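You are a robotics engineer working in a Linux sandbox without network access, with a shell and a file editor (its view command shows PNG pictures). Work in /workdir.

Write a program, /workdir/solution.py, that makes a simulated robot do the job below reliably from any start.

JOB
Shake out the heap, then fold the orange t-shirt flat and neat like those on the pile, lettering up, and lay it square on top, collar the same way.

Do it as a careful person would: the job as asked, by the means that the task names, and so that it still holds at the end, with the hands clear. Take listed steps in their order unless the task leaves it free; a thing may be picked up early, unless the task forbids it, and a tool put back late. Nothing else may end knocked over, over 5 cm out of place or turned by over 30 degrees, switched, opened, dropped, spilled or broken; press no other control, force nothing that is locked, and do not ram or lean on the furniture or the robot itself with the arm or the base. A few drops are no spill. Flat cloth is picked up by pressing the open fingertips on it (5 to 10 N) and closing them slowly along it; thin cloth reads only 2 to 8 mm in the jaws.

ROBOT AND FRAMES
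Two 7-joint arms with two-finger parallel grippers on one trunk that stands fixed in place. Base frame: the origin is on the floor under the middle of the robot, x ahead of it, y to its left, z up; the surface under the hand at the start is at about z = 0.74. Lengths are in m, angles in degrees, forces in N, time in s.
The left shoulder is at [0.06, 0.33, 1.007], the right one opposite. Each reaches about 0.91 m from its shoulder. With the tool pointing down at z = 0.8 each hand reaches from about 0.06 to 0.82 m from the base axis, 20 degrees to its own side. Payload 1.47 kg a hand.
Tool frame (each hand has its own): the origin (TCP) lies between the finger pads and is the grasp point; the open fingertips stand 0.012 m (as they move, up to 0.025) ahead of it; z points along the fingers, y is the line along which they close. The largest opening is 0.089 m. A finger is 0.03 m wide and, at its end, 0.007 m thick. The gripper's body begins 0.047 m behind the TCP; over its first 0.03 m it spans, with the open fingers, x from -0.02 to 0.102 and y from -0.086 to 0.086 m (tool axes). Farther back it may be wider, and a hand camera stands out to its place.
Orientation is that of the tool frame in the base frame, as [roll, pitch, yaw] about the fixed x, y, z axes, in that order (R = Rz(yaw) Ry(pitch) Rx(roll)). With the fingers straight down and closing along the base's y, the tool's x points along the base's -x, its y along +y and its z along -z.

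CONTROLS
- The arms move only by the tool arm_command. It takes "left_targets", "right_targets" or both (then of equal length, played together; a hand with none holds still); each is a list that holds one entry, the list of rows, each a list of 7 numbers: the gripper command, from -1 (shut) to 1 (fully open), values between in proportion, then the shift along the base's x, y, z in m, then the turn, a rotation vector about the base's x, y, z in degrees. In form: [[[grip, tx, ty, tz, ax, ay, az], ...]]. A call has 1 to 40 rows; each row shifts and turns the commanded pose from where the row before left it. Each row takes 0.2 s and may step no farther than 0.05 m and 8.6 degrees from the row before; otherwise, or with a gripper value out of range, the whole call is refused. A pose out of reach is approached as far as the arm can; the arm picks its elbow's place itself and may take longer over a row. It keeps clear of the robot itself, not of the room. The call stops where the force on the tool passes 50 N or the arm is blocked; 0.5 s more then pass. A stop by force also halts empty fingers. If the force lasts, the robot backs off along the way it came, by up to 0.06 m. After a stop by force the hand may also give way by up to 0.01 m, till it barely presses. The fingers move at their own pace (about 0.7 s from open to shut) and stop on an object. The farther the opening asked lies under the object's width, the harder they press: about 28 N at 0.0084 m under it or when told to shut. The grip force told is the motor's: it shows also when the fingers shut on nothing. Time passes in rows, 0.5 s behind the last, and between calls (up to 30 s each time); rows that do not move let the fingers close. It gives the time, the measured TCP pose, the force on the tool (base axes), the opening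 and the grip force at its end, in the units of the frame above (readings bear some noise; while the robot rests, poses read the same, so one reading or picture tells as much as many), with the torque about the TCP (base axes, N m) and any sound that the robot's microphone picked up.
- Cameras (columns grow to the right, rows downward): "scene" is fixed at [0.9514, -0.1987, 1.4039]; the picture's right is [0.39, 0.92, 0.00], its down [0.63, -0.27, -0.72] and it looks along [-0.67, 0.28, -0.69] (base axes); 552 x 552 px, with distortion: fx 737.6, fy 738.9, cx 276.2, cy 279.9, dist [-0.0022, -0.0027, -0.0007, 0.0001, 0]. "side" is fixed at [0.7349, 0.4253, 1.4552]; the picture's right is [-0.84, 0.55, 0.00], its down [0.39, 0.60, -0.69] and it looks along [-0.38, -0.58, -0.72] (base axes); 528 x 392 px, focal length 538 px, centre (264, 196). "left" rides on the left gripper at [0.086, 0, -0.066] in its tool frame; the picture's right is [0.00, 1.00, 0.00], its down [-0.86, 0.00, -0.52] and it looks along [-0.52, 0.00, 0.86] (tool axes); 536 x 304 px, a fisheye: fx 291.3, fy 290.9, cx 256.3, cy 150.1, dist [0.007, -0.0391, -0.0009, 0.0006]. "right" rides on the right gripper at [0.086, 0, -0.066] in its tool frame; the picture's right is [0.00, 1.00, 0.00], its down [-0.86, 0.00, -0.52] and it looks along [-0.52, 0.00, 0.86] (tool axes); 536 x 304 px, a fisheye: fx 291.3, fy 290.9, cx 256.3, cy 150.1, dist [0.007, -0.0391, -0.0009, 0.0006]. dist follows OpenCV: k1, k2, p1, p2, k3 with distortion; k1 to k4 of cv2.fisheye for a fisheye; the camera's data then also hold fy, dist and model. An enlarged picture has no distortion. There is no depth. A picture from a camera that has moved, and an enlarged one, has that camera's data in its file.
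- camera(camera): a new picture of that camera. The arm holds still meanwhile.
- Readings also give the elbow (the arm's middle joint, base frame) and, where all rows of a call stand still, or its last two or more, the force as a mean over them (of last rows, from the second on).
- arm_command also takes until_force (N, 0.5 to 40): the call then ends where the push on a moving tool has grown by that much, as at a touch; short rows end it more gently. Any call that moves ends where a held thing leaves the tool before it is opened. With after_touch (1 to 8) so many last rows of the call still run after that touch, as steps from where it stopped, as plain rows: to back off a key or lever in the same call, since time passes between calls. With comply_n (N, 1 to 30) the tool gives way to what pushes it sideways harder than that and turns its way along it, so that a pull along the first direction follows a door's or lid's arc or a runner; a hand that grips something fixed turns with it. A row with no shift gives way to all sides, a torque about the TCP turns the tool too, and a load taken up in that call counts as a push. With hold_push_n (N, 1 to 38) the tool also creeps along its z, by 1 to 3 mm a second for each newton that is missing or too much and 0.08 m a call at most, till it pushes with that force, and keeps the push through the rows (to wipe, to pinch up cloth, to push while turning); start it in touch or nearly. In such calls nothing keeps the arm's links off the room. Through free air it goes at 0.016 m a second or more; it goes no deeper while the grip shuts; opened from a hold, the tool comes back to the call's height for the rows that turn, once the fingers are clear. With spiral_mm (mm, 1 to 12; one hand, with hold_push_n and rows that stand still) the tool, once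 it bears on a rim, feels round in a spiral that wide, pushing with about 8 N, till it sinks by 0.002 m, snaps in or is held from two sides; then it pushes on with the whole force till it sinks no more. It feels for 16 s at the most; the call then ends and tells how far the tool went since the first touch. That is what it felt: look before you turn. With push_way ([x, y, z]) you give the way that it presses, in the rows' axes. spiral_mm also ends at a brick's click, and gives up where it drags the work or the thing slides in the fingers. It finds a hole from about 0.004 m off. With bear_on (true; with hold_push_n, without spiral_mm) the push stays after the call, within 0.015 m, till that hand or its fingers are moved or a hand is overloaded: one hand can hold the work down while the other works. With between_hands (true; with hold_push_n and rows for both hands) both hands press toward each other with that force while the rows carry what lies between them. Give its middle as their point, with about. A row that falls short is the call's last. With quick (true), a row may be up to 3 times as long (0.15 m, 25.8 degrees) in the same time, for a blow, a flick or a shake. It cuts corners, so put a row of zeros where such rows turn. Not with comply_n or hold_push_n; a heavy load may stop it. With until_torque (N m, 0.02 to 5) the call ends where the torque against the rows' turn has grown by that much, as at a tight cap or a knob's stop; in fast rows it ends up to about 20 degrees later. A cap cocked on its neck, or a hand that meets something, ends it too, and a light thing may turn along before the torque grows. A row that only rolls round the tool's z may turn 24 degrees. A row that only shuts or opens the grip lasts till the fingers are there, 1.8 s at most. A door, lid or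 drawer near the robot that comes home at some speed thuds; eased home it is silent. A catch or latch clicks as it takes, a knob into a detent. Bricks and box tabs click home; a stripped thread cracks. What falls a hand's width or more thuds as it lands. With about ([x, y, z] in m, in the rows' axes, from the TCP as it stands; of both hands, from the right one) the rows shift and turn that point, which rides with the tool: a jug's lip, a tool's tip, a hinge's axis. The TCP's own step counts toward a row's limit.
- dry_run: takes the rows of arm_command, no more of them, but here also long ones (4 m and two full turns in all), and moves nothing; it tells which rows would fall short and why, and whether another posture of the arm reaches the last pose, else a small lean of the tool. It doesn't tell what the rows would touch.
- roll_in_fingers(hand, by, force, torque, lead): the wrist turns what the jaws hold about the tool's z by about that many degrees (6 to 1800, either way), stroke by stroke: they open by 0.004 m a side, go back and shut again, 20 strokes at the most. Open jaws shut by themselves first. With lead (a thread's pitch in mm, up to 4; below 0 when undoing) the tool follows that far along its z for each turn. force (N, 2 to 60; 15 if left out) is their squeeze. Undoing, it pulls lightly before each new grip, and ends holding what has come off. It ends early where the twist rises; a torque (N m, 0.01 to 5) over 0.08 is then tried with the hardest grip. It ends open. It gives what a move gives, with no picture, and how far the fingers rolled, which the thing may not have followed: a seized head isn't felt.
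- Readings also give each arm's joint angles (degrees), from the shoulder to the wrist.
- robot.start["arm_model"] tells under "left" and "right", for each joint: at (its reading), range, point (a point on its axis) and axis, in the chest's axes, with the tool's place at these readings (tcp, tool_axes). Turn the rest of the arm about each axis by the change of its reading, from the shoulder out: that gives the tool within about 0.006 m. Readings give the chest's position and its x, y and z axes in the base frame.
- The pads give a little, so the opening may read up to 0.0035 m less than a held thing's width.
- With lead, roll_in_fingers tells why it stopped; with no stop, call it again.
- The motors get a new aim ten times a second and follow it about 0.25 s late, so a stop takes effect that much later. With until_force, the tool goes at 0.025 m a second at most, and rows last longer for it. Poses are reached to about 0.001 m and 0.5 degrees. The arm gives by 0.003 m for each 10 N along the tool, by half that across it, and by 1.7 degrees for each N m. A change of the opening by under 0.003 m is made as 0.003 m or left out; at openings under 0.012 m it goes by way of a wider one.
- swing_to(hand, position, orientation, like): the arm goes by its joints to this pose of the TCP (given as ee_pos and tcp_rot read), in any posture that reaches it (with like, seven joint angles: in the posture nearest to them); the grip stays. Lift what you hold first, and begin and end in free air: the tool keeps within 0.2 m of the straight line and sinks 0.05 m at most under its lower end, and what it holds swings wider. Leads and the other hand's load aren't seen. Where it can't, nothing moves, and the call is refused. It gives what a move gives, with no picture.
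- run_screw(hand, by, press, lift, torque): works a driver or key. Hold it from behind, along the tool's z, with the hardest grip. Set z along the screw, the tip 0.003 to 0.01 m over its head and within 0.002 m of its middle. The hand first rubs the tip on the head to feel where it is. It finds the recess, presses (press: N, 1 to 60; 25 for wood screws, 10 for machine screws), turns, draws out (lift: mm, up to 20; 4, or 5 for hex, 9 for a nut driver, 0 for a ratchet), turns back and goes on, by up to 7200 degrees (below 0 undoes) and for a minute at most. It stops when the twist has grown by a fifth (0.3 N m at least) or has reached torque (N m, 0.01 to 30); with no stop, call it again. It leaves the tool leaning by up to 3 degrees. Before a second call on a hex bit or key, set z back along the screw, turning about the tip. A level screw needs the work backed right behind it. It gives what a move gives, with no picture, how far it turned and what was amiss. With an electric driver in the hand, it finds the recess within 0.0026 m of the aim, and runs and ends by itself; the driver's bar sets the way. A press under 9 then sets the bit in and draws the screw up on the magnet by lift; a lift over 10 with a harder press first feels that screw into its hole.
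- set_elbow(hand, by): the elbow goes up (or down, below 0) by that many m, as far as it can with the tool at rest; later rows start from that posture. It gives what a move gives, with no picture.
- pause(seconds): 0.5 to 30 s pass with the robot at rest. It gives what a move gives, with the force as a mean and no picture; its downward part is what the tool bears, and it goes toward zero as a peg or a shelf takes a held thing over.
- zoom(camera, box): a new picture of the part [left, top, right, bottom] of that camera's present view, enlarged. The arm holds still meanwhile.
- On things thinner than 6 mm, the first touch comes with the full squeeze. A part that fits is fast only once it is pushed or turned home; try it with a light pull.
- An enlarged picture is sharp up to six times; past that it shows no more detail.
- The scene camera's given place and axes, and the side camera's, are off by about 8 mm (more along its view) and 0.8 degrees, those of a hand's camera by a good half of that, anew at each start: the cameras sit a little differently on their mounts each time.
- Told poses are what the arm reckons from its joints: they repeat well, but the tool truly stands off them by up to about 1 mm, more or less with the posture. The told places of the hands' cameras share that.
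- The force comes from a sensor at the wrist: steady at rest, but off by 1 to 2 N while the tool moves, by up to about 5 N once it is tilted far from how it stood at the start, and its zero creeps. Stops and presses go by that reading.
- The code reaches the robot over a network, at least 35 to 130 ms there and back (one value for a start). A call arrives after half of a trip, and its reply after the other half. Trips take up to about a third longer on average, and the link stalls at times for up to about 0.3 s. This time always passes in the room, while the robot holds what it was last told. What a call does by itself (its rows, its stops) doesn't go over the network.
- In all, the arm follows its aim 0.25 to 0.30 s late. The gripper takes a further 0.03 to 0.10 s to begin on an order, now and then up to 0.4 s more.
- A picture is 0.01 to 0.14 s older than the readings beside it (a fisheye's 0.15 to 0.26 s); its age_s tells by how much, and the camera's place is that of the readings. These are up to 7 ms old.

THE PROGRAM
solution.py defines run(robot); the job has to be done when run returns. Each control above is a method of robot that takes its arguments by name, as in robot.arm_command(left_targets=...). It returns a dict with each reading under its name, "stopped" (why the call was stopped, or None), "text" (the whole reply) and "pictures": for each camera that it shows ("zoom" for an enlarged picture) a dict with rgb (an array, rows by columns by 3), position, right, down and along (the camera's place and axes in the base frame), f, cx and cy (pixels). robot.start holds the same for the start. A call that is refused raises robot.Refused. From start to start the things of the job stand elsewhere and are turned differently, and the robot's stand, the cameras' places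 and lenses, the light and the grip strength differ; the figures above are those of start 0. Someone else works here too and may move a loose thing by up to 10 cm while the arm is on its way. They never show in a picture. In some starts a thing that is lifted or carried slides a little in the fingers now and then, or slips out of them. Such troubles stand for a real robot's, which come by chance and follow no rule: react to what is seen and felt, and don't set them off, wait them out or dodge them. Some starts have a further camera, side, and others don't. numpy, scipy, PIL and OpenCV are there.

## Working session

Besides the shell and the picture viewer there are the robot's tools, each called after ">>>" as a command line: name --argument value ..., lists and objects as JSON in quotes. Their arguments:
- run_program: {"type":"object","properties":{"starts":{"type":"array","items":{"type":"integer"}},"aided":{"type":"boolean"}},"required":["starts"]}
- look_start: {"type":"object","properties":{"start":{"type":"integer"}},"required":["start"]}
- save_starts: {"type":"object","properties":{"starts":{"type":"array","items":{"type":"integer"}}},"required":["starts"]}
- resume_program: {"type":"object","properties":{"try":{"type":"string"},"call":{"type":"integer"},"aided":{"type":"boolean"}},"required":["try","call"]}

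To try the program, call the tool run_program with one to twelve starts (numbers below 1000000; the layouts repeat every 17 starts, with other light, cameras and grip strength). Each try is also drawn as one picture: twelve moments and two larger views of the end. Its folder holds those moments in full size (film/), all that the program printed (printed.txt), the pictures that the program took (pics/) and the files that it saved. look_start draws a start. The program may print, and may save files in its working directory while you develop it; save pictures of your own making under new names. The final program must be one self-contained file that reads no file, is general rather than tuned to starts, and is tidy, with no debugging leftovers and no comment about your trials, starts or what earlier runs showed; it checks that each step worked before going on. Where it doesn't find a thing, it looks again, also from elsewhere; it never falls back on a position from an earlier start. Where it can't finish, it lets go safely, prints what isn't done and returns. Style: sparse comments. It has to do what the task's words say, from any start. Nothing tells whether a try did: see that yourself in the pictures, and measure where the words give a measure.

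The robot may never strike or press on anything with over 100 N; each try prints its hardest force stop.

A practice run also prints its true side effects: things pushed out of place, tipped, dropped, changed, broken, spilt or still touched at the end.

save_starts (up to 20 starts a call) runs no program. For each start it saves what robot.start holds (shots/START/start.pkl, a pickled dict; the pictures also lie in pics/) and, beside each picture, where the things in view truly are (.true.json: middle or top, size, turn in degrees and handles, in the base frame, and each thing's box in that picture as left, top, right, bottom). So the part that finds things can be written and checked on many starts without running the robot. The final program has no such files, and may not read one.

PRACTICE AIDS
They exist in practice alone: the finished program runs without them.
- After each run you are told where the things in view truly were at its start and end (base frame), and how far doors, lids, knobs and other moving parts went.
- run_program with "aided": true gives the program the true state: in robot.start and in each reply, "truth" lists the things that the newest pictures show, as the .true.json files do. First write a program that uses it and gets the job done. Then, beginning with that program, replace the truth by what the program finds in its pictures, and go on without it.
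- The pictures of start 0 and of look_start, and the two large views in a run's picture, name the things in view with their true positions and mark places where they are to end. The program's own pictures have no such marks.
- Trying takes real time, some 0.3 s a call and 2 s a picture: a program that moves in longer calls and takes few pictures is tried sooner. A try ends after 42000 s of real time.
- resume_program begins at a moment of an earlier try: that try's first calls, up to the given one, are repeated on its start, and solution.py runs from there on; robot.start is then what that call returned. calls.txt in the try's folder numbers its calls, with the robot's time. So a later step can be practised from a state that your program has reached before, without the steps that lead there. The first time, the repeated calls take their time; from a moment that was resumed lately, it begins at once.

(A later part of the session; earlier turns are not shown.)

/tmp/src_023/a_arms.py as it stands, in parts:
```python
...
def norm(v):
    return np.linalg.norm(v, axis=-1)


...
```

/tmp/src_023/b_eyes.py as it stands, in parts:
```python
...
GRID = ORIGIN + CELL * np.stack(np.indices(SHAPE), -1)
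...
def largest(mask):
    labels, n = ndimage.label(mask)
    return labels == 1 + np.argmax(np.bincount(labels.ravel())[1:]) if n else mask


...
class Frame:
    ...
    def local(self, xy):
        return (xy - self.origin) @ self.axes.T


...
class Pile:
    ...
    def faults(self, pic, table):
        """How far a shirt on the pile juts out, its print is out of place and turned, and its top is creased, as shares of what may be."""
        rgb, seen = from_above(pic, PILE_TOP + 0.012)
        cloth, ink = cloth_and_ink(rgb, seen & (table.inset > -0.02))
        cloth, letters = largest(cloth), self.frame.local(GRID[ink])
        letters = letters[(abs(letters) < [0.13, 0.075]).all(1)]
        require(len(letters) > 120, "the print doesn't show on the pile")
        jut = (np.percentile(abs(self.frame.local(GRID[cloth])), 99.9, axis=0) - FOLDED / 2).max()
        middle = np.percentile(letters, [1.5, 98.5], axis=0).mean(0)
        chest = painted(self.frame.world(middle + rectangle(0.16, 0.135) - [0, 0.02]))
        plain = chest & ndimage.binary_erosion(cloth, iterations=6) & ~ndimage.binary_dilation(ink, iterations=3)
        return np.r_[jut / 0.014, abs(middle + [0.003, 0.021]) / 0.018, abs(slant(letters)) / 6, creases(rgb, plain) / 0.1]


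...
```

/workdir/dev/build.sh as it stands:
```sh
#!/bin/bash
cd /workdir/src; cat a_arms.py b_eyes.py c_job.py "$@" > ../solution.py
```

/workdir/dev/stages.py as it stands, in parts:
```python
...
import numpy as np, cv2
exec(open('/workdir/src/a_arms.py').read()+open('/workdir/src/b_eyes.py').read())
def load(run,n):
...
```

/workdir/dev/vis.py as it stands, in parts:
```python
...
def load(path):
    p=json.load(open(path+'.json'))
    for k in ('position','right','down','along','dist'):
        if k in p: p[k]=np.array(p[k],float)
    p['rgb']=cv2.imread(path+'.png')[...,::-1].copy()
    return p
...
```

>>> run_program --starts '[0,1,3,4,5,7,8,9,10,12,14,16]' --aided true

```text
start 0: the program ran to its end; ended at 40 s after 25 calls; force stops 0; side effects: none; picture: runs/024_start0/film.png
truly, at the start (base frame, m): orange t-shirt middle [0.559, 0.04, 0.775], its own corners (two of the hem, then the upper outer ends) [[0.64, 0.036, 0.742], [0.564, 0.017, 0.741], [0.542, 0.138, 0.741], [0.62, -0.033, 0.743]], the middle of its top edge [0.468, 0.093, 0.741], 17% lying open; folded orange t-shirt middle [0.516, 0.367, 0.771], turned -92.0 degrees; folded orange t-shirt middle [0.522, 0.367, 0.75], turned -93.0 degrees
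truly, at the end (base frame, m): orange t-shirt middle [0.559, 0.04, 0.775], its own corners (two of the hem, then the upper outer ends) [[0.64, 0.036, 0.742], [0.564, 0.017, 0.741], [0.542, 0.138, 0.741], [0.62, -0.033, 0.743]], the middle of its top edge [0.468, 0.093, 0.741], 17% lying open; folded orange t-shirt middle [0.516, 0.367, 0.771], turned -92.0 degrees; folded orange t-shirt middle [0.522, 0.367, 0.75], turned -93.0 degrees

start 1: the program ran to its end; ended at 43 s after 26 calls; force stops 0; side effects: none; picture: runs/024_start1/film.png
truly, at the start (base frame, m): orange t-shirt middle [0.559, 0.04, 0.775], its own corners (two of the hem, then the upper outer ends) [[0.64, 0.035, 0.742], [0.564, 0.017, 0.741], [0.542, 0.138, 0.741], [0.62, -0.033, 0.743]], the middle of its top edge [0.468, 0.093, 0.741], 17% lying open; folded orange t-shirt middle [0.512, 0.411, 0.771], turned -84.0 degrees; folded orange t-shirt middle [0.522, 0.418, 0.75], turned -85.0 degrees
truly, at the end (base frame, m): orange t-shirt middle [0.559, 0.04, 0.775], its own corners (two of the hem, then the upper outer ends) [[0.64, 0.035, 0.742], [0.564, 0.017, 0.741], [0.542, 0.138, 0.741], [0.62, -0.033, 0.743]], the middle of its top edge [0.468, 0.093, 0.741], 17% lying open; folded orange t-shirt middle [0.512, 0.411, 0.771], turned -84.0 degrees; folded orange t-shirt middle [0.522, 0.418, 0.75], turned -85.0 degrees

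start 3: the program ran to its end; ended at 38 s after 25 calls; force stops 0; side effects: none; picture: runs/024_start3/film.png
truly, at the start (base frame, m): orange t-shirt middle [0.559, 0.04, 0.775], its own corners (two of the hem, then the upper outer ends) [[0.64, 0.035, 0.742], [0.564, 0.017, 0.741], [0.542, 0.138, 0.741], [0.62, -0.033, 0.743]], the middle of its top edge [0.468, 0.093, 0.741], 17% lying open; folded orange t-shirt middle [0.522, 0.354, 0.771], turned -85.0 degrees; folded orange t-shirt middle [0.532, 0.36, 0.75], turned -87.0 degrees
truly, at the end (base frame, m): orange t-shirt middle [0.559, 0.04, 0.775], its own corners (two of the hem, then the upper outer ends) [[0.64, 0.035, 0.742], [0.564, 0.017, 0.741], [0.542, 0.138, 0.741], [0.62, -0.033, 0.743]], the middle of its top edge [0.468, 0.093, 0.741], 17% lying open; folded orange t-shirt middle [0.522, 0.354, 0.771], turned -85.0 degrees; folded orange t-shirt middle [0.532, 0.36, 0.75], turned -87.0 degrees

start 4: the program ran to its end; ended at 40 s after 25 calls; force stops 0; side effects: none; picture: runs/024_start4/film.png
truly, at the start (base frame, m): orange t-shirt middle [0.559, 0.04, 0.775], its own corners (two of the hem, then the upper outer ends) [[0.64, 0.035, 0.742], [0.564, 0.017, 0.741], [0.542, 0.138, 0.741], [0.62, -0.033, 0.743]], the middle of its top edge [0.468, 0.093, 0.741], 17% lying open; folded orange t-shirt middle [0.494, 0.378, 0.771], turned -68.0 degrees; folded orange t-shirt middle [0.501, 0.383, 0.75], turned -69.0 degrees
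truly, at the end (base frame, m): orange t-shirt middle [0.559, 0.04, 0.775], its own corners (two of the hem, then the upper outer ends) [[0.64, 0.035, 0.742], [0.564, 0.017, 0.741], [0.542, 0.138, 0.741], [0.62, -0.033, 0.743]], the middle of its top edge [0.468, 0.093, 0.741], 17% lying open; folded orange t-shirt middle [0.494, 0.378, 0.771], turned -68.0 degrees; folded orange t-shirt middle [0.501, 0.383, 0.75], turned -69.0 degrees

start 5: the program ran to its end; ended at 41 s after 25 calls; force stops 0; side effects: none; picture: runs/024_start5/film.png
truly, at the start (base frame, m): orange t-shirt middle [0.559, 0.04, 0.775], its own corners (two of the hem, then the upper outer ends) [[0.64, 0.036, 0.742], [0.564, 0.017, 0.741], [0.542, 0.138, 0.741], [0.62, -0.033, 0.743]], the middle of its top edge [0.468, 0.093, 0.741], 17% lying open; folded orange t-shirt middle [0.504, 0.374, 0.771], turned -71.0 degrees; folded orange t-shirt middle [0.511, 0.382, 0.75], turned -73.0 degrees
truly, at the end (base frame, m): orange t-shirt middle [0.559, 0.04, 0.775], its own corners (two of the hem, then the upper outer ends) [[0.64, 0.036, 0.742], [0.564, 0.017, 0.741], [0.542, 0.138, 0.741], [0.62, -0.033, 0.743]], the middle of its top edge [0.468, 0.093, 0.741], 17% lying open; folded orange t-shirt middle [0.504, 0.374, 0.771], turned -71.0 degrees; folded orange t-shirt middle [0.511, 0.382, 0.75], turned -73.0 degrees

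start 7: the program ran to its end; ended at 40 s after 24 calls; force stops 0; side effects: none; picture: runs/024_start7/film.png
truly, at the start (base frame, m): orange t-shirt middle [0.527, 0.01, 0.775], its own corners (two of the hem, then the upper outer ends) [[0.446, 0.015, 0.742], [0.522, 0.033, 0.741], [0.544, -0.088, 0.741], [0.466, 0.083, 0.743]], the middle of its top edge [0.618, -0.043, 0.741], 17% lying open; folded orange t-shirt middle [0.437, 0.335, 0.771], turned -89.0 degrees; folded orange t-shirt middle [0.443, 0.337, 0.75], turned -90.0 degrees
truly, at the end (base frame, m): orange t-shirt middle [0.527, 0.01, 0.775], its own corners (two of the hem, then the upper outer ends) [[0.446, 0.015, 0.742], [0.522, 0.033, 0.741], [0.544, -0.088, 0.741], [0.466, 0.083, 0.743]], the middle of its top edge [0.618, -0.043, 0.741], 17% lying open; folded orange t-shirt middle [0.437, 0.335, 0.771], turned -89.0 degrees; folded orange t-shirt middle [0.443, 0.337, 0.75], turned -90.0 degrees

start 8: the program ran to its end; ended at 43 s after 24 calls; force stops 0; side effects: none; picture: runs/024_start8/film.png
truly, at the start (base frame, m): orange t-shirt middle [0.527, 0.01, 0.775], its own corners (two of the hem, then the upper outer ends) [[0.446, 0.015, 0.742], [0.522, 0.033, 0.741], [0.544, -0.088, 0.741], [0.466, 0.083, 0.743]], the middle of its top edge [0.618, -0.043, 0.741], 17% lying open; folded orange t-shirt middle [0.39, 0.35, 0.771], turned -93.0 degrees; folded orange t-shirt middle [0.396, 0.349, 0.75], turned -95.0 degrees
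truly, at the end (base frame, m): orange t-shirt middle [0.527, 0.01, 0.775], its own corners (two of the hem, then the upper outer ends) [[0.446, 0.015, 0.742], [0.522, 0.033, 0.741], [0.544, -0.088, 0.741], [0.466, 0.083, 0.743]], the middle of its top edge [0.618, -0.043, 0.741], 17% lying open; folded orange t-shirt middle [0.39, 0.35, 0.771], turned -93.0 degrees; folded orange t-shirt middle [0.396, 0.349, 0.75], turned -95.0 degrees

start 9: the program ran to its end; ended at 38 s after 24 calls; force stops 0; side effects: none; picture: runs/024_start9/film.png
truly, at the start (base frame, m): orange t-shirt middle [0.527, 0.01, 0.775], its own corners (two of the hem, then the upper outer ends) [[0.446, 0.015, 0.742], [0.522, 0.033, 0.741], [0.544, -0.088, 0.741], [0.466, 0.083, 0.743]], the middle of its top edge [0.618, -0.043, 0.741], 17% lying open; folded orange t-shirt middle [0.419, 0.319, 0.771], turned -105.0 degrees; folded orange t-shirt middle [0.426, 0.314, 0.75], turned -106.0 degrees
truly, at the end (base frame, m): orange t-shirt middle [0.527, 0.01, 0.775], its own corners (two of the hem, then the upper outer ends) [[0.446, 0.015, 0.742], [0.522, 0.033, 0.741], [0.544, -0.088, 0.741], [0.466, 0.083, 0.743]], the middle of its top edge [0.618, -0.043, 0.741], 17% lying open; folded orange t-shirt middle [0.419, 0.319, 0.771], turned -105.0 degrees; folded orange t-shirt middle [0.426, 0.314, 0.75], turned -106.0 degrees

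start 10: the program ran to its end; ended at 44 s after 24 calls; force stops 0; side effects: none; picture: runs/024_start10/film.png
truly, at the start (base frame, m): orange t-shirt middle [0.559, 0.04, 0.775], its own corners (two of the hem, then the upper outer ends) [[0.64, 0.035, 0.742], [0.564, 0.017, 0.741], [0.542, 0.138, 0.741], [0.62, -0.033, 0.743]], the middle of its top edge [0.468, 0.093, 0.741], 17% lying open; folded orange t-shirt middle [0.53, 0.368, 0.771], turned -96.0 degrees; folded orange t-shirt middle [0.536, 0.364, 0.75], turned -97.0 degrees
truly, at the end (base frame, m): orange t-shirt middle [0.559, 0.04, 0.775], its own corners (two of the hem, then the upper outer ends) [[0.64, 0.035, 0.742], [0.564, 0.017, 0.741], [0.542, 0.138, 0.741], [0.62, -0.033, 0.743]], the middle of its top edge [0.468, 0.093, 0.741], 17% lying open; folded orange t-shirt middle [0.53, 0.368, 0.771], turned -96.0 degrees; folded orange t-shirt middle [0.536, 0.364, 0.75], turned -97.0 degrees

start 12: the program ran to its end; ended at 40 s after 24 calls; force stops 0; side effects: none; picture: runs/024_start12/film.png
truly, at the start (base frame, m): orange t-shirt middle [0.559, 0.04, 0.775], its own corners (two of the hem, then the upper outer ends) [[0.64, 0.035, 0.742], [0.564, 0.017, 0.741], [0.542, 0.138, 0.741], [0.62, -0.033, 0.743]], the middle of its top edge [0.468, 0.093, 0.741], 17% lying open; folded orange t-shirt middle [0.456, 0.394, 0.771], turned -95.0 degrees; folded orange t-shirt middle [0.462, 0.391, 0.75], turned -96.0 degrees
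truly, at the end (base frame, m): orange t-shirt middle [0.559, 0.04, 0.775], its own corners (two of the hem, then the upper outer ends) [[0.64, 0.035, 0.742], [0.564, 0.017, 0.741], [0.542, 0.138, 0.741], [0.62, -0.033, 0.743]], the middle of its top edge [0.468, 0.093, 0.741], 17% lying open; folded orange t-shirt middle [0.456, 0.394, 0.771], turned -95.0 degrees; folded orange t-shirt middle [0.462, 0.391, 0.75], turned -96.0 degrees

start 14: the program ran to its end; ended at 45 s after 24 calls; force stops 0; side effects: none; picture: runs/024_start14/film.png
truly, at the start (base frame, m): orange t-shirt middle [0.527, 0.01, 0.775], its own corners (two of the hem, then the upper outer ends) [[0.446, 0.015, 0.742], [0.522, 0.033, 0.741], [0.544, -0.088, 0.741], [0.466, 0.083, 0.743]], the middle of its top edge [0.618, -0.043, 0.741], 17% lying open; folded orange t-shirt middle [0.428, 0.335, 0.771], turned -94.0 degrees; folded orange t-shirt middle [0.434, 0.333, 0.75], turned -95.0 degrees
truly, at the end (base frame, m): orange t-shirt middle [0.527, 0.01, 0.775], its own corners (two of the hem, then the upper outer ends) [[0.446, 0.015, 0.742], [0.522, 0.033, 0.741], [0.544, -0.088, 0.741], [0.466, 0.083, 0.743]], the middle of its top edge [0.618, -0.043, 0.741], 17% lying open; folded orange t-shirt middle [0.428, 0.335, 0.771], turned -94.0 degrees; folded orange t-shirt middle [0.434, 0.333, 0.75], turned -95.0 degrees

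start 16: the program ran to its end; ended at 40 s after 24 calls; force stops 0; side effects: none; picture: runs/024_start16/film.png
truly, at the start (base frame, m): orange t-shirt middle [0.558, 0.062, 0.777], its own corners (two of the hem, then the upper outer ends) [[0.546, 0.13, 0.742], [0.576, 0.086, 0.742], [0.568, -0.047, 0.741], [0.495, 0.076, 0.745]], the middle of its top edge [0.551, 0.028, 0.798], 17% lying open; folded orange t-shirt middle [0.464, 0.328, 0.771], turned -98.0 degrees; folded orange t-shirt middle [0.47, 0.322, 0.75], turned -100.0 degrees
truly, at the end (base frame, m): orange t-shirt middle [0.558, 0.062, 0.777], its own corners (two of the hem, then the upper outer ends) [[0.546, 0.13, 0.742], [0.576, 0.086, 0.742], [0.568, -0.047, 0.741], [0.495, 0.076, 0.745]], the middle of its top edge [0.551, 0.028, 0.798], 17% lying open; folded orange t-shirt middle [0.464, 0.328, 0.771], turned -98.0 degrees; folded orange t-shirt middle [0.47, 0.322, 0.75], turned -100.0 degrees
```

```bash
cd /workdir; python3 - <<'E'
import pickle,glob,numpy as np,re,sys
for f in sorted(glob.glob('/workdir/runs/024_*/dump.pkl'),key=lambda f:int(re.search(r'start(\d+)',f)[1])):
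    calls=pickle.load(open(f,'rb'))[0]
    i=max(k for k,c in enumerate(calls) if c[0]=='zoom')
    R=[r for n,k,r in calls[i+1:] if 'right_elbow' in r]
    print(f[14:-9],'q6',[int(r['right_joint angles'][5]) for r in R],'q2min',min(int(r['right_joint angles'][1]) for r in R),'mast',min(int(1000*np.linalg.norm(np.array(r['right_elbow'][:2])-[-0.09,0])) for r in R),[n for n,k,r in calls[i+1:] if n!='arm_command'],[l[:70] for r in R for l in r['text'].splitlines() if not l.startswith(("left_", "right_", "clock", "chest", "left joints", "right joints", "hardest", "stops so", "stopped"))])
E
```

```text
024_start0 q6 [42, 42, 31, 29, 48, 74, 54, 53, 62, 59, 56] q2min 43 mast 93 [] []
024_start1 q6 [43, 43, 31, 26, 37, 57, 65, 35, 35, 47, 63, 60] q2min 46 mast 92 [] []
024_start3 q6 [42, 42, 31, 27, 40, 59, 79, 54, 54, 62, 65, 61] q2min 44 mast 95 [] []
024_start4 q6 [42, 42, 31, 29, 47, 72, 71, 52, 52, 63, 88, 90] q2min 42 mast 95 [] []
024_start5 q6 [42, 42, 30, 29, 45, 69, 72, 49, 48, 58, 77, 75] q2min 42 mast 97 [] []
024_start7 q6 [41, 41, 30, 30, 47, 71, 74, 74, 72, 58, 54] q2min 41 mast 100 [] []
024_start8 q6 [48, 48, 36, 39, 53, 70, 74, 74, 71, 57, 52] q2min 50 mast 85 [] []
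024_start9 q6 [46, 46, 34, 38, 48, 63, 68, 68, 65, 50, 44] q2min 49 mast 91 [] []
024_start10 q6 [42, 42, 31, 28, 47, 71, 53, 53, 62, 57, 53] q2min 44 mast 94 [] []
024_start12 q6 [43, 43, 31, 27, 42, 65, 59, 59, 65, 50, 46] q2min 45 mast 92 [] []
024_start14 q6 [41, 41, 30, 31, 48, 71, 75, 75, 72, 58, 54] q2min 42 mast 98 [] []
024_start16 q6 [42, 42, 30, 29, 42, 62, 69, 69, 65, 50, 45] q2min 44 mast 96 [] []
```

```bash
cd /workdir; python3 - <<'E'
p='src/b_eyes.py'; s=open(p).read()
s=s.replace("""        cloth, letters = largest(cloth), self.frame.local(GRID[ink])
""","""        cloth = largest(cloth)
        letters = self.frame.local(GRID[ink & cloth])
""")
open(p,'w').write(s)
E
dev/build.sh z_dev.py y_mock.py; cat dev/mocks.sh; dev/mocks.sh 2>&1 | cut -c1-200 | tail -40
```

```text
#!/bin/bash
cd /workdir; for n in $(seq 0 16); do (OMP_NUM_THREADS=1 python3 dev/mock2.py $n > /tmp/m$n.txt 2>&1) & if (( n % 2 )); then wait; fi; done; wait; for n in $(seq 0 16); do echo "== $n $(grep -c swing_to /tmp/m$n.txt) swings $(grep '^\[' /tmp/m$n.txt | tail -1) $(tail -1 /tmp/m$n.txt)"; grep -B3 -E '^    !|TROUBLE|Error' /tmp/m$n.txt | grep -E '^\[|^    !|TROUBLE|Error' | cut -c1-150; done
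== 0 4 swings [91 t=155.4] zoom left [] cpu 6.769639730453491
[63 t=108.5] arm_command 6 {} 
    ! ELBOW row 4 [-0.07 -0.13  1.22] [-0.06 -0.08  1.11] [ 126.   73. -107.  153.   67.   82.   63.]
== 1 5 swings [92 t=156.3] zoom left [] cpu 7.62496280670166
[86 t=149.7] arm_command 27 {} 
    ! ELBOW row 1 [-0.06 -0.11  1.21] [-0.08 -0.08  1.09] [130.  74. -92. 131.  80.  35.  -5.]
== 2 4 swings [85 t=142.2] zoom left [] cpu 6.758485317230225
== 3 2 swings [70 t=112.4] zoom left [] cpu 6.008729457855225
[64 t=105.8] arm_command 27 {} 
    ! ELBOW row 0 [-0.01 -0.1   1.22] [-0.05 -0.07  1.11] [123.  67. -81. 131.  85.  31. -12.]
== 4 5 swings [92 t=156.7] zoom left [] cpu 8.016126155853271
== 5 4 swings [91 t=154.0] zoom left [] cpu 6.729374408721924
== 6 8 swings [85 t=146.6] zoom left [] cpu 7.338679313659668
== 7 2 swings [70 t=111.8] zoom left [] cpu 6.476426601409912
== 8 6 swings [93 t=157.4] zoom left [] cpu 8.088431119918823
[79 t=136.8] arm_command 3 {} 
    ! left row 0 fast joint [ -9. -19.  -6.  24.   8.  -9.  -8.]
== 9 5 swings [92 t=154.9] zoom left [] cpu 8.025099992752075
== 10 1 swings [82 t=137.5] zoom left [] cpu 5.871944904327393
[76 t=130.9] arm_command 25 {} 
    ! ELBOW row 0 [-0.   -0.1   1.22] [-0.05 -0.07  1.11] [123.  67. -80. 129.  84.  31.  -9.]
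== 11 2 swings [70 t=112.2] zoom left [] cpu 5.986787796020508
== 12 5 swings [88 t=154.7] zoom left [] cpu 7.351243734359741
== 13 5 swings [88 t=153.7] zoom left [] cpu 7.0235583782196045
[82 t=147.1] arm_command 25 {} 
    ! ELBOW row 2 [-0.07 -0.11  1.21] [-0.08 -0.08  1.09] [131.  74. -94. 131.  79.  35.  -5.]
== 14 7 swings [84 t=144.3] zoom left [] cpu 7.183070659637451
== 15 3 swings [71 t=114.1] zoom left [] cpu 5.825920820236206
== 16 5 swings [92 t=156.3] zoom left [] cpu 7.575072765350342
[88 t=153.5] arm_command 6 {} 
    ! right row 0 fast joint [ -2.  -8.  -8.   2. -34.   6.  37.]
```

```bash
cd /workdir; dev/build.sh; rm -rf /tmp/src_025; cp -r src /tmp/src_025; cp solution.py dev/solution_025.py; python3 -m pyflakes solution.py 2>&1 | head; python3 -c "import ast;ast.parse(open('solution.py').read())"; grep -n -i -E "truth|open\(|pickle|debug" solution.py; wc solution.py
```

```text
python3.13: No module named pyflakes
 1101  6855 55873 solution.py
```

>>> run_program --starts '[100,101,102,103,104,105,106,107,108,109,110,111]'

```text
start 100: the program ran to its end; ended at 211 s after 87 calls; force stops 0; side effects: none; picture: runs/025_start100/film.png
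truly, at the start (base frame, m): orange t-shirt middle [0.559, 0.04, 0.775], its own corners (two of the hem, then the upper outer ends) [[0.64, 0.036, 0.742], [0.564, 0.017, 0.741], [0.542, 0.138, 0.741], [0.62, -0.033, 0.743]], the middle of its top edge [0.468, 0.093, 0.741], 17% lying open; folded orange t-shirt middle [0.449, 0.393, 0.771], turned -82.0 degrees; folded orange t-shirt middle [0.458, 0.401, 0.75], turned -84.0 degrees
truly, at the end (base frame, m): orange t-shirt middle [0.437, 0.391, 0.798], its own corners (two of the hem, then the upper outer ends) [[0.544, 0.436, 0.79], [0.558, 0.353, 0.79], [0.486, 0.432, 0.812], [0.475, 0.428, 0.791]], the middle of its top edge [0.549, 0.397, 0.786], 26% lying open
The shirt lies folded on the pile.

start 101: the program ran to its end; ended at 239 s after 95 calls; force stops 0; side effects: none; picture: runs/025_start101/film.png
truly, at the start (base frame, m): orange t-shirt middle [0.558, 0.062, 0.777], its own corners (two of the hem, then the upper outer ends) [[0.546, 0.13, 0.742], [0.576, 0.085, 0.742], [0.568, -0.048, 0.741], [0.495, 0.076, 0.745]], the middle of its top edge [0.551, 0.028, 0.798], 17% lying open; folded orange t-shirt middle [0.464, 0.328, 0.771], turned -98.0 degrees; folded orange t-shirt middle [0.47, 0.322, 0.75], turned -100.0 degrees
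truly, at the end (base frame, m): orange t-shirt middle [0.458, 0.324, 0.796], its own corners (two of the hem, then the upper outer ends) [[0.577, 0.363, 0.785], [0.552, 0.283, 0.792], [0.536, 0.344, 0.806], [0.508, 0.296, 0.806]], the middle of its top edge [0.57, 0.306, 0.783], 27% lying open
The shirt lies folded on the pile.

start 102: the program ran to its end; ended at 242 s after 103 calls; force stops 0; side effects: none; picture: runs/025_start102/film.png
truly, at the start (base frame, m): orange t-shirt middle [0.559, 0.04, 0.775], its own corners (two of the hem, then the upper outer ends) [[0.64, 0.035, 0.742], [0.564, 0.017, 0.741], [0.542, 0.138, 0.741], [0.62, -0.033, 0.743]], the middle of its top edge [0.468, 0.093, 0.741], 17% lying open; folded orange t-shirt middle [0.516, 0.367, 0.771], turned -92.0 degrees; folded orange t-shirt middle [0.522, 0.367, 0.75], turned -93.0 degrees
truly, at the end (base frame, m): orange t-shirt middle [0.508, 0.366, 0.796], its own corners (two of the hem, then the upper outer ends) [[0.62, 0.395, 0.795], [0.609, 0.338, 0.793], [0.554, 0.414, 0.808], [0.544, 0.368, 0.794]], the middle of its top edge [0.623, 0.367, 0.788], 26% lying open
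The shirt lies folded on the pile.

start 103: the program ran to its end; ended at 271 s after 104 calls; force stops 0; side effects: none; picture: runs/025_start103/film.png
truly, at the start (base frame, m): orange t-shirt middle [0.559, 0.04, 0.775], its own corners (two of the hem, then the upper outer ends) [[0.64, 0.035, 0.742], [0.564, 0.017, 0.741], [0.542, 0.138, 0.741], [0.62, -0.033, 0.743]], the middle of its top edge [0.468, 0.093, 0.741], 17% lying open; folded orange t-shirt middle [0.512, 0.411, 0.771], turned -84.0 degrees; folded orange t-shirt middle [0.522, 0.418, 0.75], turned -85.0 degrees
truly, at the end (base frame, m): orange t-shirt middle [0.495, 0.412, 0.796], its own corners (two of the hem, then the upper outer ends) [[0.597, 0.45, 0.788], [0.598, 0.362, 0.796], [0.523, 0.452, 0.797], [0.53, 0.403, 0.798]], the middle of its top edge [0.616, 0.42, 0.783], 26% lying open
The shirt lies folded on the pile.

start 104: the program ran to its end; ended at 221 s after 90 calls; force stops 0; side effects: none; picture: runs/025_start104/film.png
truly, at the start (base frame, m): orange t-shirt middle [0.559, 0.04, 0.775], its own corners (two of the hem, then the upper outer ends) [[0.64, 0.036, 0.742], [0.564, 0.017, 0.741], [0.542, 0.138, 0.741], [0.62, -0.033, 0.743]], the middle of its top edge [0.468, 0.093, 0.741], 17% lying open; folded orange t-shirt middle [0.517, 0.414, 0.771], turned -107.0 degrees; folded orange t-shirt middle [0.523, 0.411, 0.75], turned -108.0 degrees
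truly, at the end (base frame, m): orange t-shirt middle [0.503, 0.416, 0.798], its own corners (two of the hem, then the upper outer ends) [[0.609, 0.417, 0.791], [0.565, 0.372, 0.791], [0.57, 0.426, 0.811], [0.542, 0.416, 0.792]], the middle of its top edge [0.609, 0.372, 0.787], 26% lying open
The shirt lies folded on the pile.

start 105: the program ran to its end; ended at 214 s after 88 calls; force stops 0; side effects: none; picture: runs/025_start105/film.png
truly, at the start (base frame, m): orange t-shirt middle [0.559, 0.04, 0.775], its own corners (two of the hem, then the upper outer ends) [[0.64, 0.036, 0.742], [0.564, 0.017, 0.741], [0.542, 0.138, 0.741], [0.62, -0.033, 0.743]], the middle of its top edge [0.468, 0.093, 0.741], 17% lying open; folded orange t-shirt middle [0.522, 0.354, 0.771], turned -85.0 degrees; folded orange t-shirt middle [0.532, 0.36, 0.75], turned -87.0 degrees
truly, at the end (base frame, m): orange t-shirt middle [0.51, 0.356, 0.798], its own corners (two of the hem, then the upper outer ends) [[0.608, 0.409, 0.794], [0.601, 0.289, 0.789], [0.565, 0.386, 0.81], [0.547, 0.378, 0.805]], the middle of its top edge [0.624, 0.359, 0.783], 27% lying open
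The shirt lies folded on the pile.

start 106: the program ran to its end; ended at 262 s after 103 calls; force stops 0; side effects: none; picture: runs/025_start106/film.png
truly, at the start (base frame, m): orange t-shirt middle [0.559, 0.04, 0.775], its own corners (two of the hem, then the upper outer ends) [[0.64, 0.035, 0.742], [0.564, 0.017, 0.741], [0.542, 0.138, 0.741], [0.62, -0.033, 0.743]], the middle of its top edge [0.468, 0.093, 0.741], 17% lying open; folded orange t-shirt middle [0.494, 0.378, 0.771], turned -68.0 degrees; folded orange t-shirt middle [0.501, 0.383, 0.75], turned -69.0 degrees
truly, at the end (base frame, m): orange t-shirt middle [0.478, 0.372, 0.796], its own corners (two of the hem, then the upper outer ends) [[0.562, 0.435, 0.791], [0.616, 0.329, 0.792], [0.532, 0.406, 0.794], [0.525, 0.383, 0.788]], the middle of its top edge [0.592, 0.422, 0.783], 29% lying open
The shirt lies folded on the pile.

start 107: the program ran to its end; ended at 498 s after 201 calls; force stops 0; side effects: none; picture: runs/025_start107/film.png
truly, at the start (base frame, m): orange t-shirt middle [0.559, 0.04, 0.775], its own corners (two of the hem, then the upper outer ends) [[0.64, 0.036, 0.742], [0.564, 0.017, 0.741], [0.542, 0.138, 0.741], [0.62, -0.033, 0.743]], the middle of its top edge [0.468, 0.093, 0.741], 17% lying open; folded orange t-shirt middle [0.504, 0.374, 0.771], turned -71.0 degrees; folded orange t-shirt middle [0.511, 0.382, 0.75], turned -73.0 degrees
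truly, at the end (base frame, m): orange t-shirt middle [0.494, 0.372, 0.796], its own corners (two of the hem, then the upper outer ends) [[0.581, 0.444, 0.785], [0.617, 0.376, 0.786], [0.521, 0.429, 0.798], [0.533, 0.378, 0.79]], the middle of its top edge [0.609, 0.403, 0.785], 27% lying open
The shirt lies folded on the pile.

start 108: the program ran to its end; ended at 165 s after 72 calls; force stops 0; side effects: none; picture: runs/025_start108/film.png
truly, at the start (base frame, m): orange t-shirt middle [0.527, 0.01, 0.775], its own corners (two of the hem, then the upper outer ends) [[0.446, 0.015, 0.742], [0.522, 0.033, 0.741], [0.544, -0.088, 0.741], [0.466, 0.083, 0.743]], the middle of its top edge [0.618, -0.043, 0.741], 17% lying open; folded orange t-shirt middle [0.451, 0.353, 0.771], turned -116.0 degrees; folded orange t-shirt middle [0.457, 0.356, 0.75], turned -117.0 degrees
truly, at the end (base frame, m): orange t-shirt middle [0.44, 0.361, 0.799], its own corners (two of the hem, then the upper outer ends) [[0.524, 0.351, 0.808], [0.505, 0.288, 0.787], [0.497, 0.384, 0.807], [0.485, 0.322, 0.808]], the middle of its top edge [0.541, 0.311, 0.784], 25% lying open
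The shirt lies folded on the pile.

start 109: the program ran to its end; ended at 371 s after 142 calls; force stops 0; side effects: none; picture: runs/025_start109/film.png
truly, at the start (base frame, m): orange t-shirt middle [0.527, 0.01, 0.775], its own corners (two of the hem, then the upper outer ends) [[0.446, 0.015, 0.742], [0.522, 0.033, 0.741], [0.544, -0.088, 0.741], [0.466, 0.083, 0.743]], the middle of its top edge [0.618, -0.043, 0.741], 17% lying open; folded orange t-shirt middle [0.437, 0.335, 0.771], turned -89.0 degrees; folded orange t-shirt middle [0.443, 0.337, 0.75], turned -90.0 degrees
truly, at the end (base frame, m): orange t-shirt middle [0.429, 0.332, 0.796], its own corners (two of the hem, then the upper outer ends) [[0.522, 0.364, 0.804], [0.545, 0.28, 0.786], [0.49, 0.367, 0.79], [0.468, 0.29, 0.801]], the middle of its top edge [0.547, 0.332, 0.784], 27% lying open
The shirt lies folded on the pile.

start 110: the program ran to its end; ended at 709 s after 280 calls; force stops 0; side effects: none; picture: runs/025_start110/film.png
truly, at the start (base frame, m): orange t-shirt middle [0.527, 0.01, 0.775], its own corners (two of the hem, then the upper outer ends) [[0.446, 0.015, 0.742], [0.522, 0.033, 0.741], [0.544, -0.088, 0.741], [0.466, 0.083, 0.743]], the middle of its top edge [0.618, -0.043, 0.741], 17% lying open; folded orange t-shirt middle [0.39, 0.35, 0.771], turned -93.0 degrees; folded orange t-shirt middle [0.396, 0.349, 0.75], turned -95.0 degrees
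truly, at the end (base frame, m): orange t-shirt middle [0.386, 0.355, 0.797], its own corners (two of the hem, then the upper outer ends) [[0.498, 0.395, 0.786], [0.487, 0.277, 0.787], [0.447, 0.393, 0.813], [0.443, 0.308, 0.806]], the middle of its top edge [0.5, 0.351, 0.783], 26% lying open
The shirt lies folded on the pile.

start 111: the program ran to its end; ended at 212 s after 88 calls; force stops 0; side effects: none; picture: runs/025_start111/film.png
truly, at the start (base frame, m): orange t-shirt middle [0.527, 0.01, 0.775], its own corners (two of the hem, then the upper outer ends) [[0.446, 0.015, 0.742], [0.522, 0.033, 0.741], [0.544, -0.088, 0.741], [0.466, 0.083, 0.743]], the middle of its top edge [0.618, -0.043, 0.741], 17% lying open; folded orange t-shirt middle [0.419, 0.319, 0.771], turned -105.0 degrees; folded orange t-shirt middle [0.426, 0.314, 0.75], turned -106.0 degrees
truly, at the end (base frame, m): orange t-shirt middle [0.413, 0.328, 0.799], its own corners (two of the hem, then the upper outer ends) [[0.511, 0.334, 0.803], [0.468, 0.248, 0.793], [0.456, 0.34, 0.799], [0.479, 0.285, 0.817]], the middle of its top edge [0.525, 0.295, 0.783], 27% lying open
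The shirt lies folded on the pile.
```

```bash
cd /workdir; ls runs/025_start100 runs/025_start100/film; ls runs/025_start100/pics | tail -12; cat runs/025_start100/printed.txt; tail -8 runs/025_start100/calls.txt | cut -c1-200; cat dev/packets.py; cat dev/vis.py | head -50
```

```text
runs/025_start100:
calls.txt
film
film.png
pics
printed.txt
solution.py

runs/025_start100/film:
00_0s.png
01_15s.png
02_38s.png
03_52s.png
04_64s.png
05_79s.png
06_102s.png
07_116s.png
08_139s.png
09_157s.png
10_191s.png
11_211s.png
096_zoom.json
096_zoom.png
097_left.json
097_left.png
099_zoom.json
099_zoom.png
108_zoom.json
108_zoom.png
110_zoom.json
110_zoom.png
111_left.json
111_left.png
The shirt lies folded on the pile.
80 201.7 s arm_command
81 204.5 s arm_command
82 207.2 s arm_command
83 208.8 s arm_command
84 208.9 s zoom
85 211.2 s arm_command
86 211.3 s zoom
87 211.4 s camera
"""packets.py RUN COLS starts... : packets on the pile in the true pile's frame"""
import sys; sys.path.insert(0,'/workdir/dev')
from stages import *
import json,glob
PILES={0:(0.516,0.367,-92),1:(0.512,0.411,-84),2:(0.517,0.414,-107),3:(0.522,0.354,-85),4:(0.494,0.378,-68),5:(0.504,0.374,-71),6:(0.451,0.353,-116),7:(0.437,0.335,-89),8:(0.39,0.35,-93),9:(0.419,0.319,-105),10:(0.53,0.368,-96),11:(0.435,0.34,-78),12:(0.456,0.394,-95),13:(0.473,0.382,-88),14:(0.428,0.335,-94),15:(0.449,0.393,-82),16:(0.464,0.328,-98)}
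def frame_of(n):
    if int(n)%17 not in PILES:
        for f in glob.glob(f'/workdir/shots/{int(n)%17}/**/*.true.json',recursive=True): print(open(f).read())
    x,y,a=PILES[int(n)%17]
    return Frame([x,y],a+90)
def local_view(pic,fr,z,res=0.001,half=0.17):
    V,U=np.meshgrid(np.arange(half,-half,-res),np.arange(-half,half,res),indexing='ij')
    im=lookup(pic,pic['rgb'],np.dstack([fr.world(np.dstack([U,V])),U*0+z])).copy()
    return im,lambda uv:(int(round((uv[0]+half)/res)),int(round((half-uv[1])/res)))
if __name__=='__main__':
    ims=[]
    for n in sys.argv[3:]:
        calls,dump,pics,log=load(sys.argv[1],n); fr=frame_of(n)
        for m in re.finditer(r'\[(\d+) t=[^\n]*zoom[^\n]*\n(?:[^\[][^\n]*\n)*?  = faults ([^\n]*)',log):
            k,p,t=next(x for x in pics if x[0]==int(m[1]))
            im,to=local_view(p,fr,0.795,0.0008)
            cv2.rectangle(im,to(-FOLDED/2),to(FOLDED/2),(0,255,0),1)
            for u in t or []:
                if u['name']=='orange t-shirt':
                    for i,c in enumerate(u['own_corners']+[u['neck']]): cv2.circle(im,to(fr.local(np.array(c[:2]))),3,[(255,0,0),(0,255,0),(0,0,255),(255,255,255),(255,0,255)][i],1)
                    C=fr.local(np.array(u['corners'])[:,:2]); cv2.polylines(im,[np.array([to(c) for c in C])],True,(0,255,255),1)
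                    print(n,'corners',np.round(C*1000).astype(int).tolist(),'neck',np.round(fr.local(np.array(u['neck'][:2]))*1000),'top',u['top_z'],'centre',np.round(fr.local(np.array(u['centre'][:2]))*1000),u['centre'][2],u['lies_open'])
            cv2.putText(im,f's{n} c{k} {m[2]}',(3,14),0,0.45,(255,255,0),1); ims.append(im)
    show(ims,int(sys.argv[2]))
import json, cv2, numpy as np
def load(path):
    p=json.load(open(path+'.json'))
    for k in ('position','right','down','along','dist'):
        if k in p: p[k]=np.array(p[k],float)
    p['rgb']=cv2.imread(path+'.png')[...,::-1].copy()
    return p
def project(pic, pts):
    d=np.asarray(pts,float)-pic['position']
    x,y,z=d@pic['right'],d@pic['down'],d@pic['along']
    k=pic.get('dist')
    if pic.get('model')=='fisheye':
        r=np.hypot(x,y)+1e-12
        t=np.arctan2(r,z)
        s=t*(1+k[0]*t**2+k[1]*t**4+k[2]*t**6+k[3]*t**8)/r
        u,v=x*s,y*s
        bad=t>1.3
    else:
        bad=z<1e-3
        z=np.maximum(z,1e-3)
        u,v=x/z,y/z
        if k is not None:
            r2=np.minimum(u*u+v*v,1.0)
            s=1+k[0]*r2+k[1]*r2**2+k[4]*r2**3
            u,v=u*s+2*k[2]*u*v+k[3]*(r2+2*u*u), v*s+k[2]*(r2+2*v*v)+2*k[3]*u*v
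    return np.stack([np.where(bad,-1e4,pic['f']*u+pic['cx']),np.where(bad,-1e4,pic.get('fy',pic['f'])*v+pic['cy'])],-1)
def ortho(pic,z=0.74,x0=0.15,x1=1.15,y0=-0.5,y1=1.0,res=0.002):
    xs=np.arange(x0,x1,res); ys=np.arange(y0,y1,res)
    X,Y=np.meshgrid(xs,ys,indexing='ij')
    uv=project(pic,np.stack([X,Y,np.full_like(X,z)],-1)).astype(np.float32)
    return cv2.remap(pic['rgb'],uv[...,0],uv[...,1],cv2.INTER_LINEAR)
def grid(im,x0=0.15,y0=-0.5,res=0.002,step=0.1):
    im=im.copy()
    for x in np.arange(np.ceil(x0/step)*step,x0+im.shape[0]*res,step):
        r=int(round((x-x0)/res)); im[r:r+1,::3]=255; cv2.putText(im,'%.1f'%x,(0,r),0,0.4,(255,255,0))
    for y in np.arange(np.ceil(y0/step)*step,y0+im.shape[1]*res,step):
        c=int(round((y-y0)/res)); im[::3,c:c+1]=255; cv2.putText(im,'%.1f'%y,(c,12),0,0.4,(255,255,0))
    return im
def save(name,im): cv2.imwrite('/workdir/v/'+name+'.png',np.ascontiguousarray(im[...,::-1]) if im.ndim==3 else im)
def tile(ims,n):
    h=max(i.shape[0] for i in ims); w=max(i.shape[1] for i in ims)
    out=np.zeros((h*((len(ims)+n-1)//n),w*n,3),np.uint8)
    for k,i in enumerate(ims):
        if i.ndim==2: i=np.dstack([i]*3)
        out[k//n*h:k//n*h+i.shape[0],k%n*w:k%n*w+i.shape[1]]=i
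    return out
def ray(pic,uv):
    uv=np.asarray(uv,float)
    x=(uv[...,0]-pic['cx'])/pic['f']; y=(uv[...,1]-pic['cy'])/pic.get('fy',pic['f'])
    if pic.get('model')=='fisheye':
```

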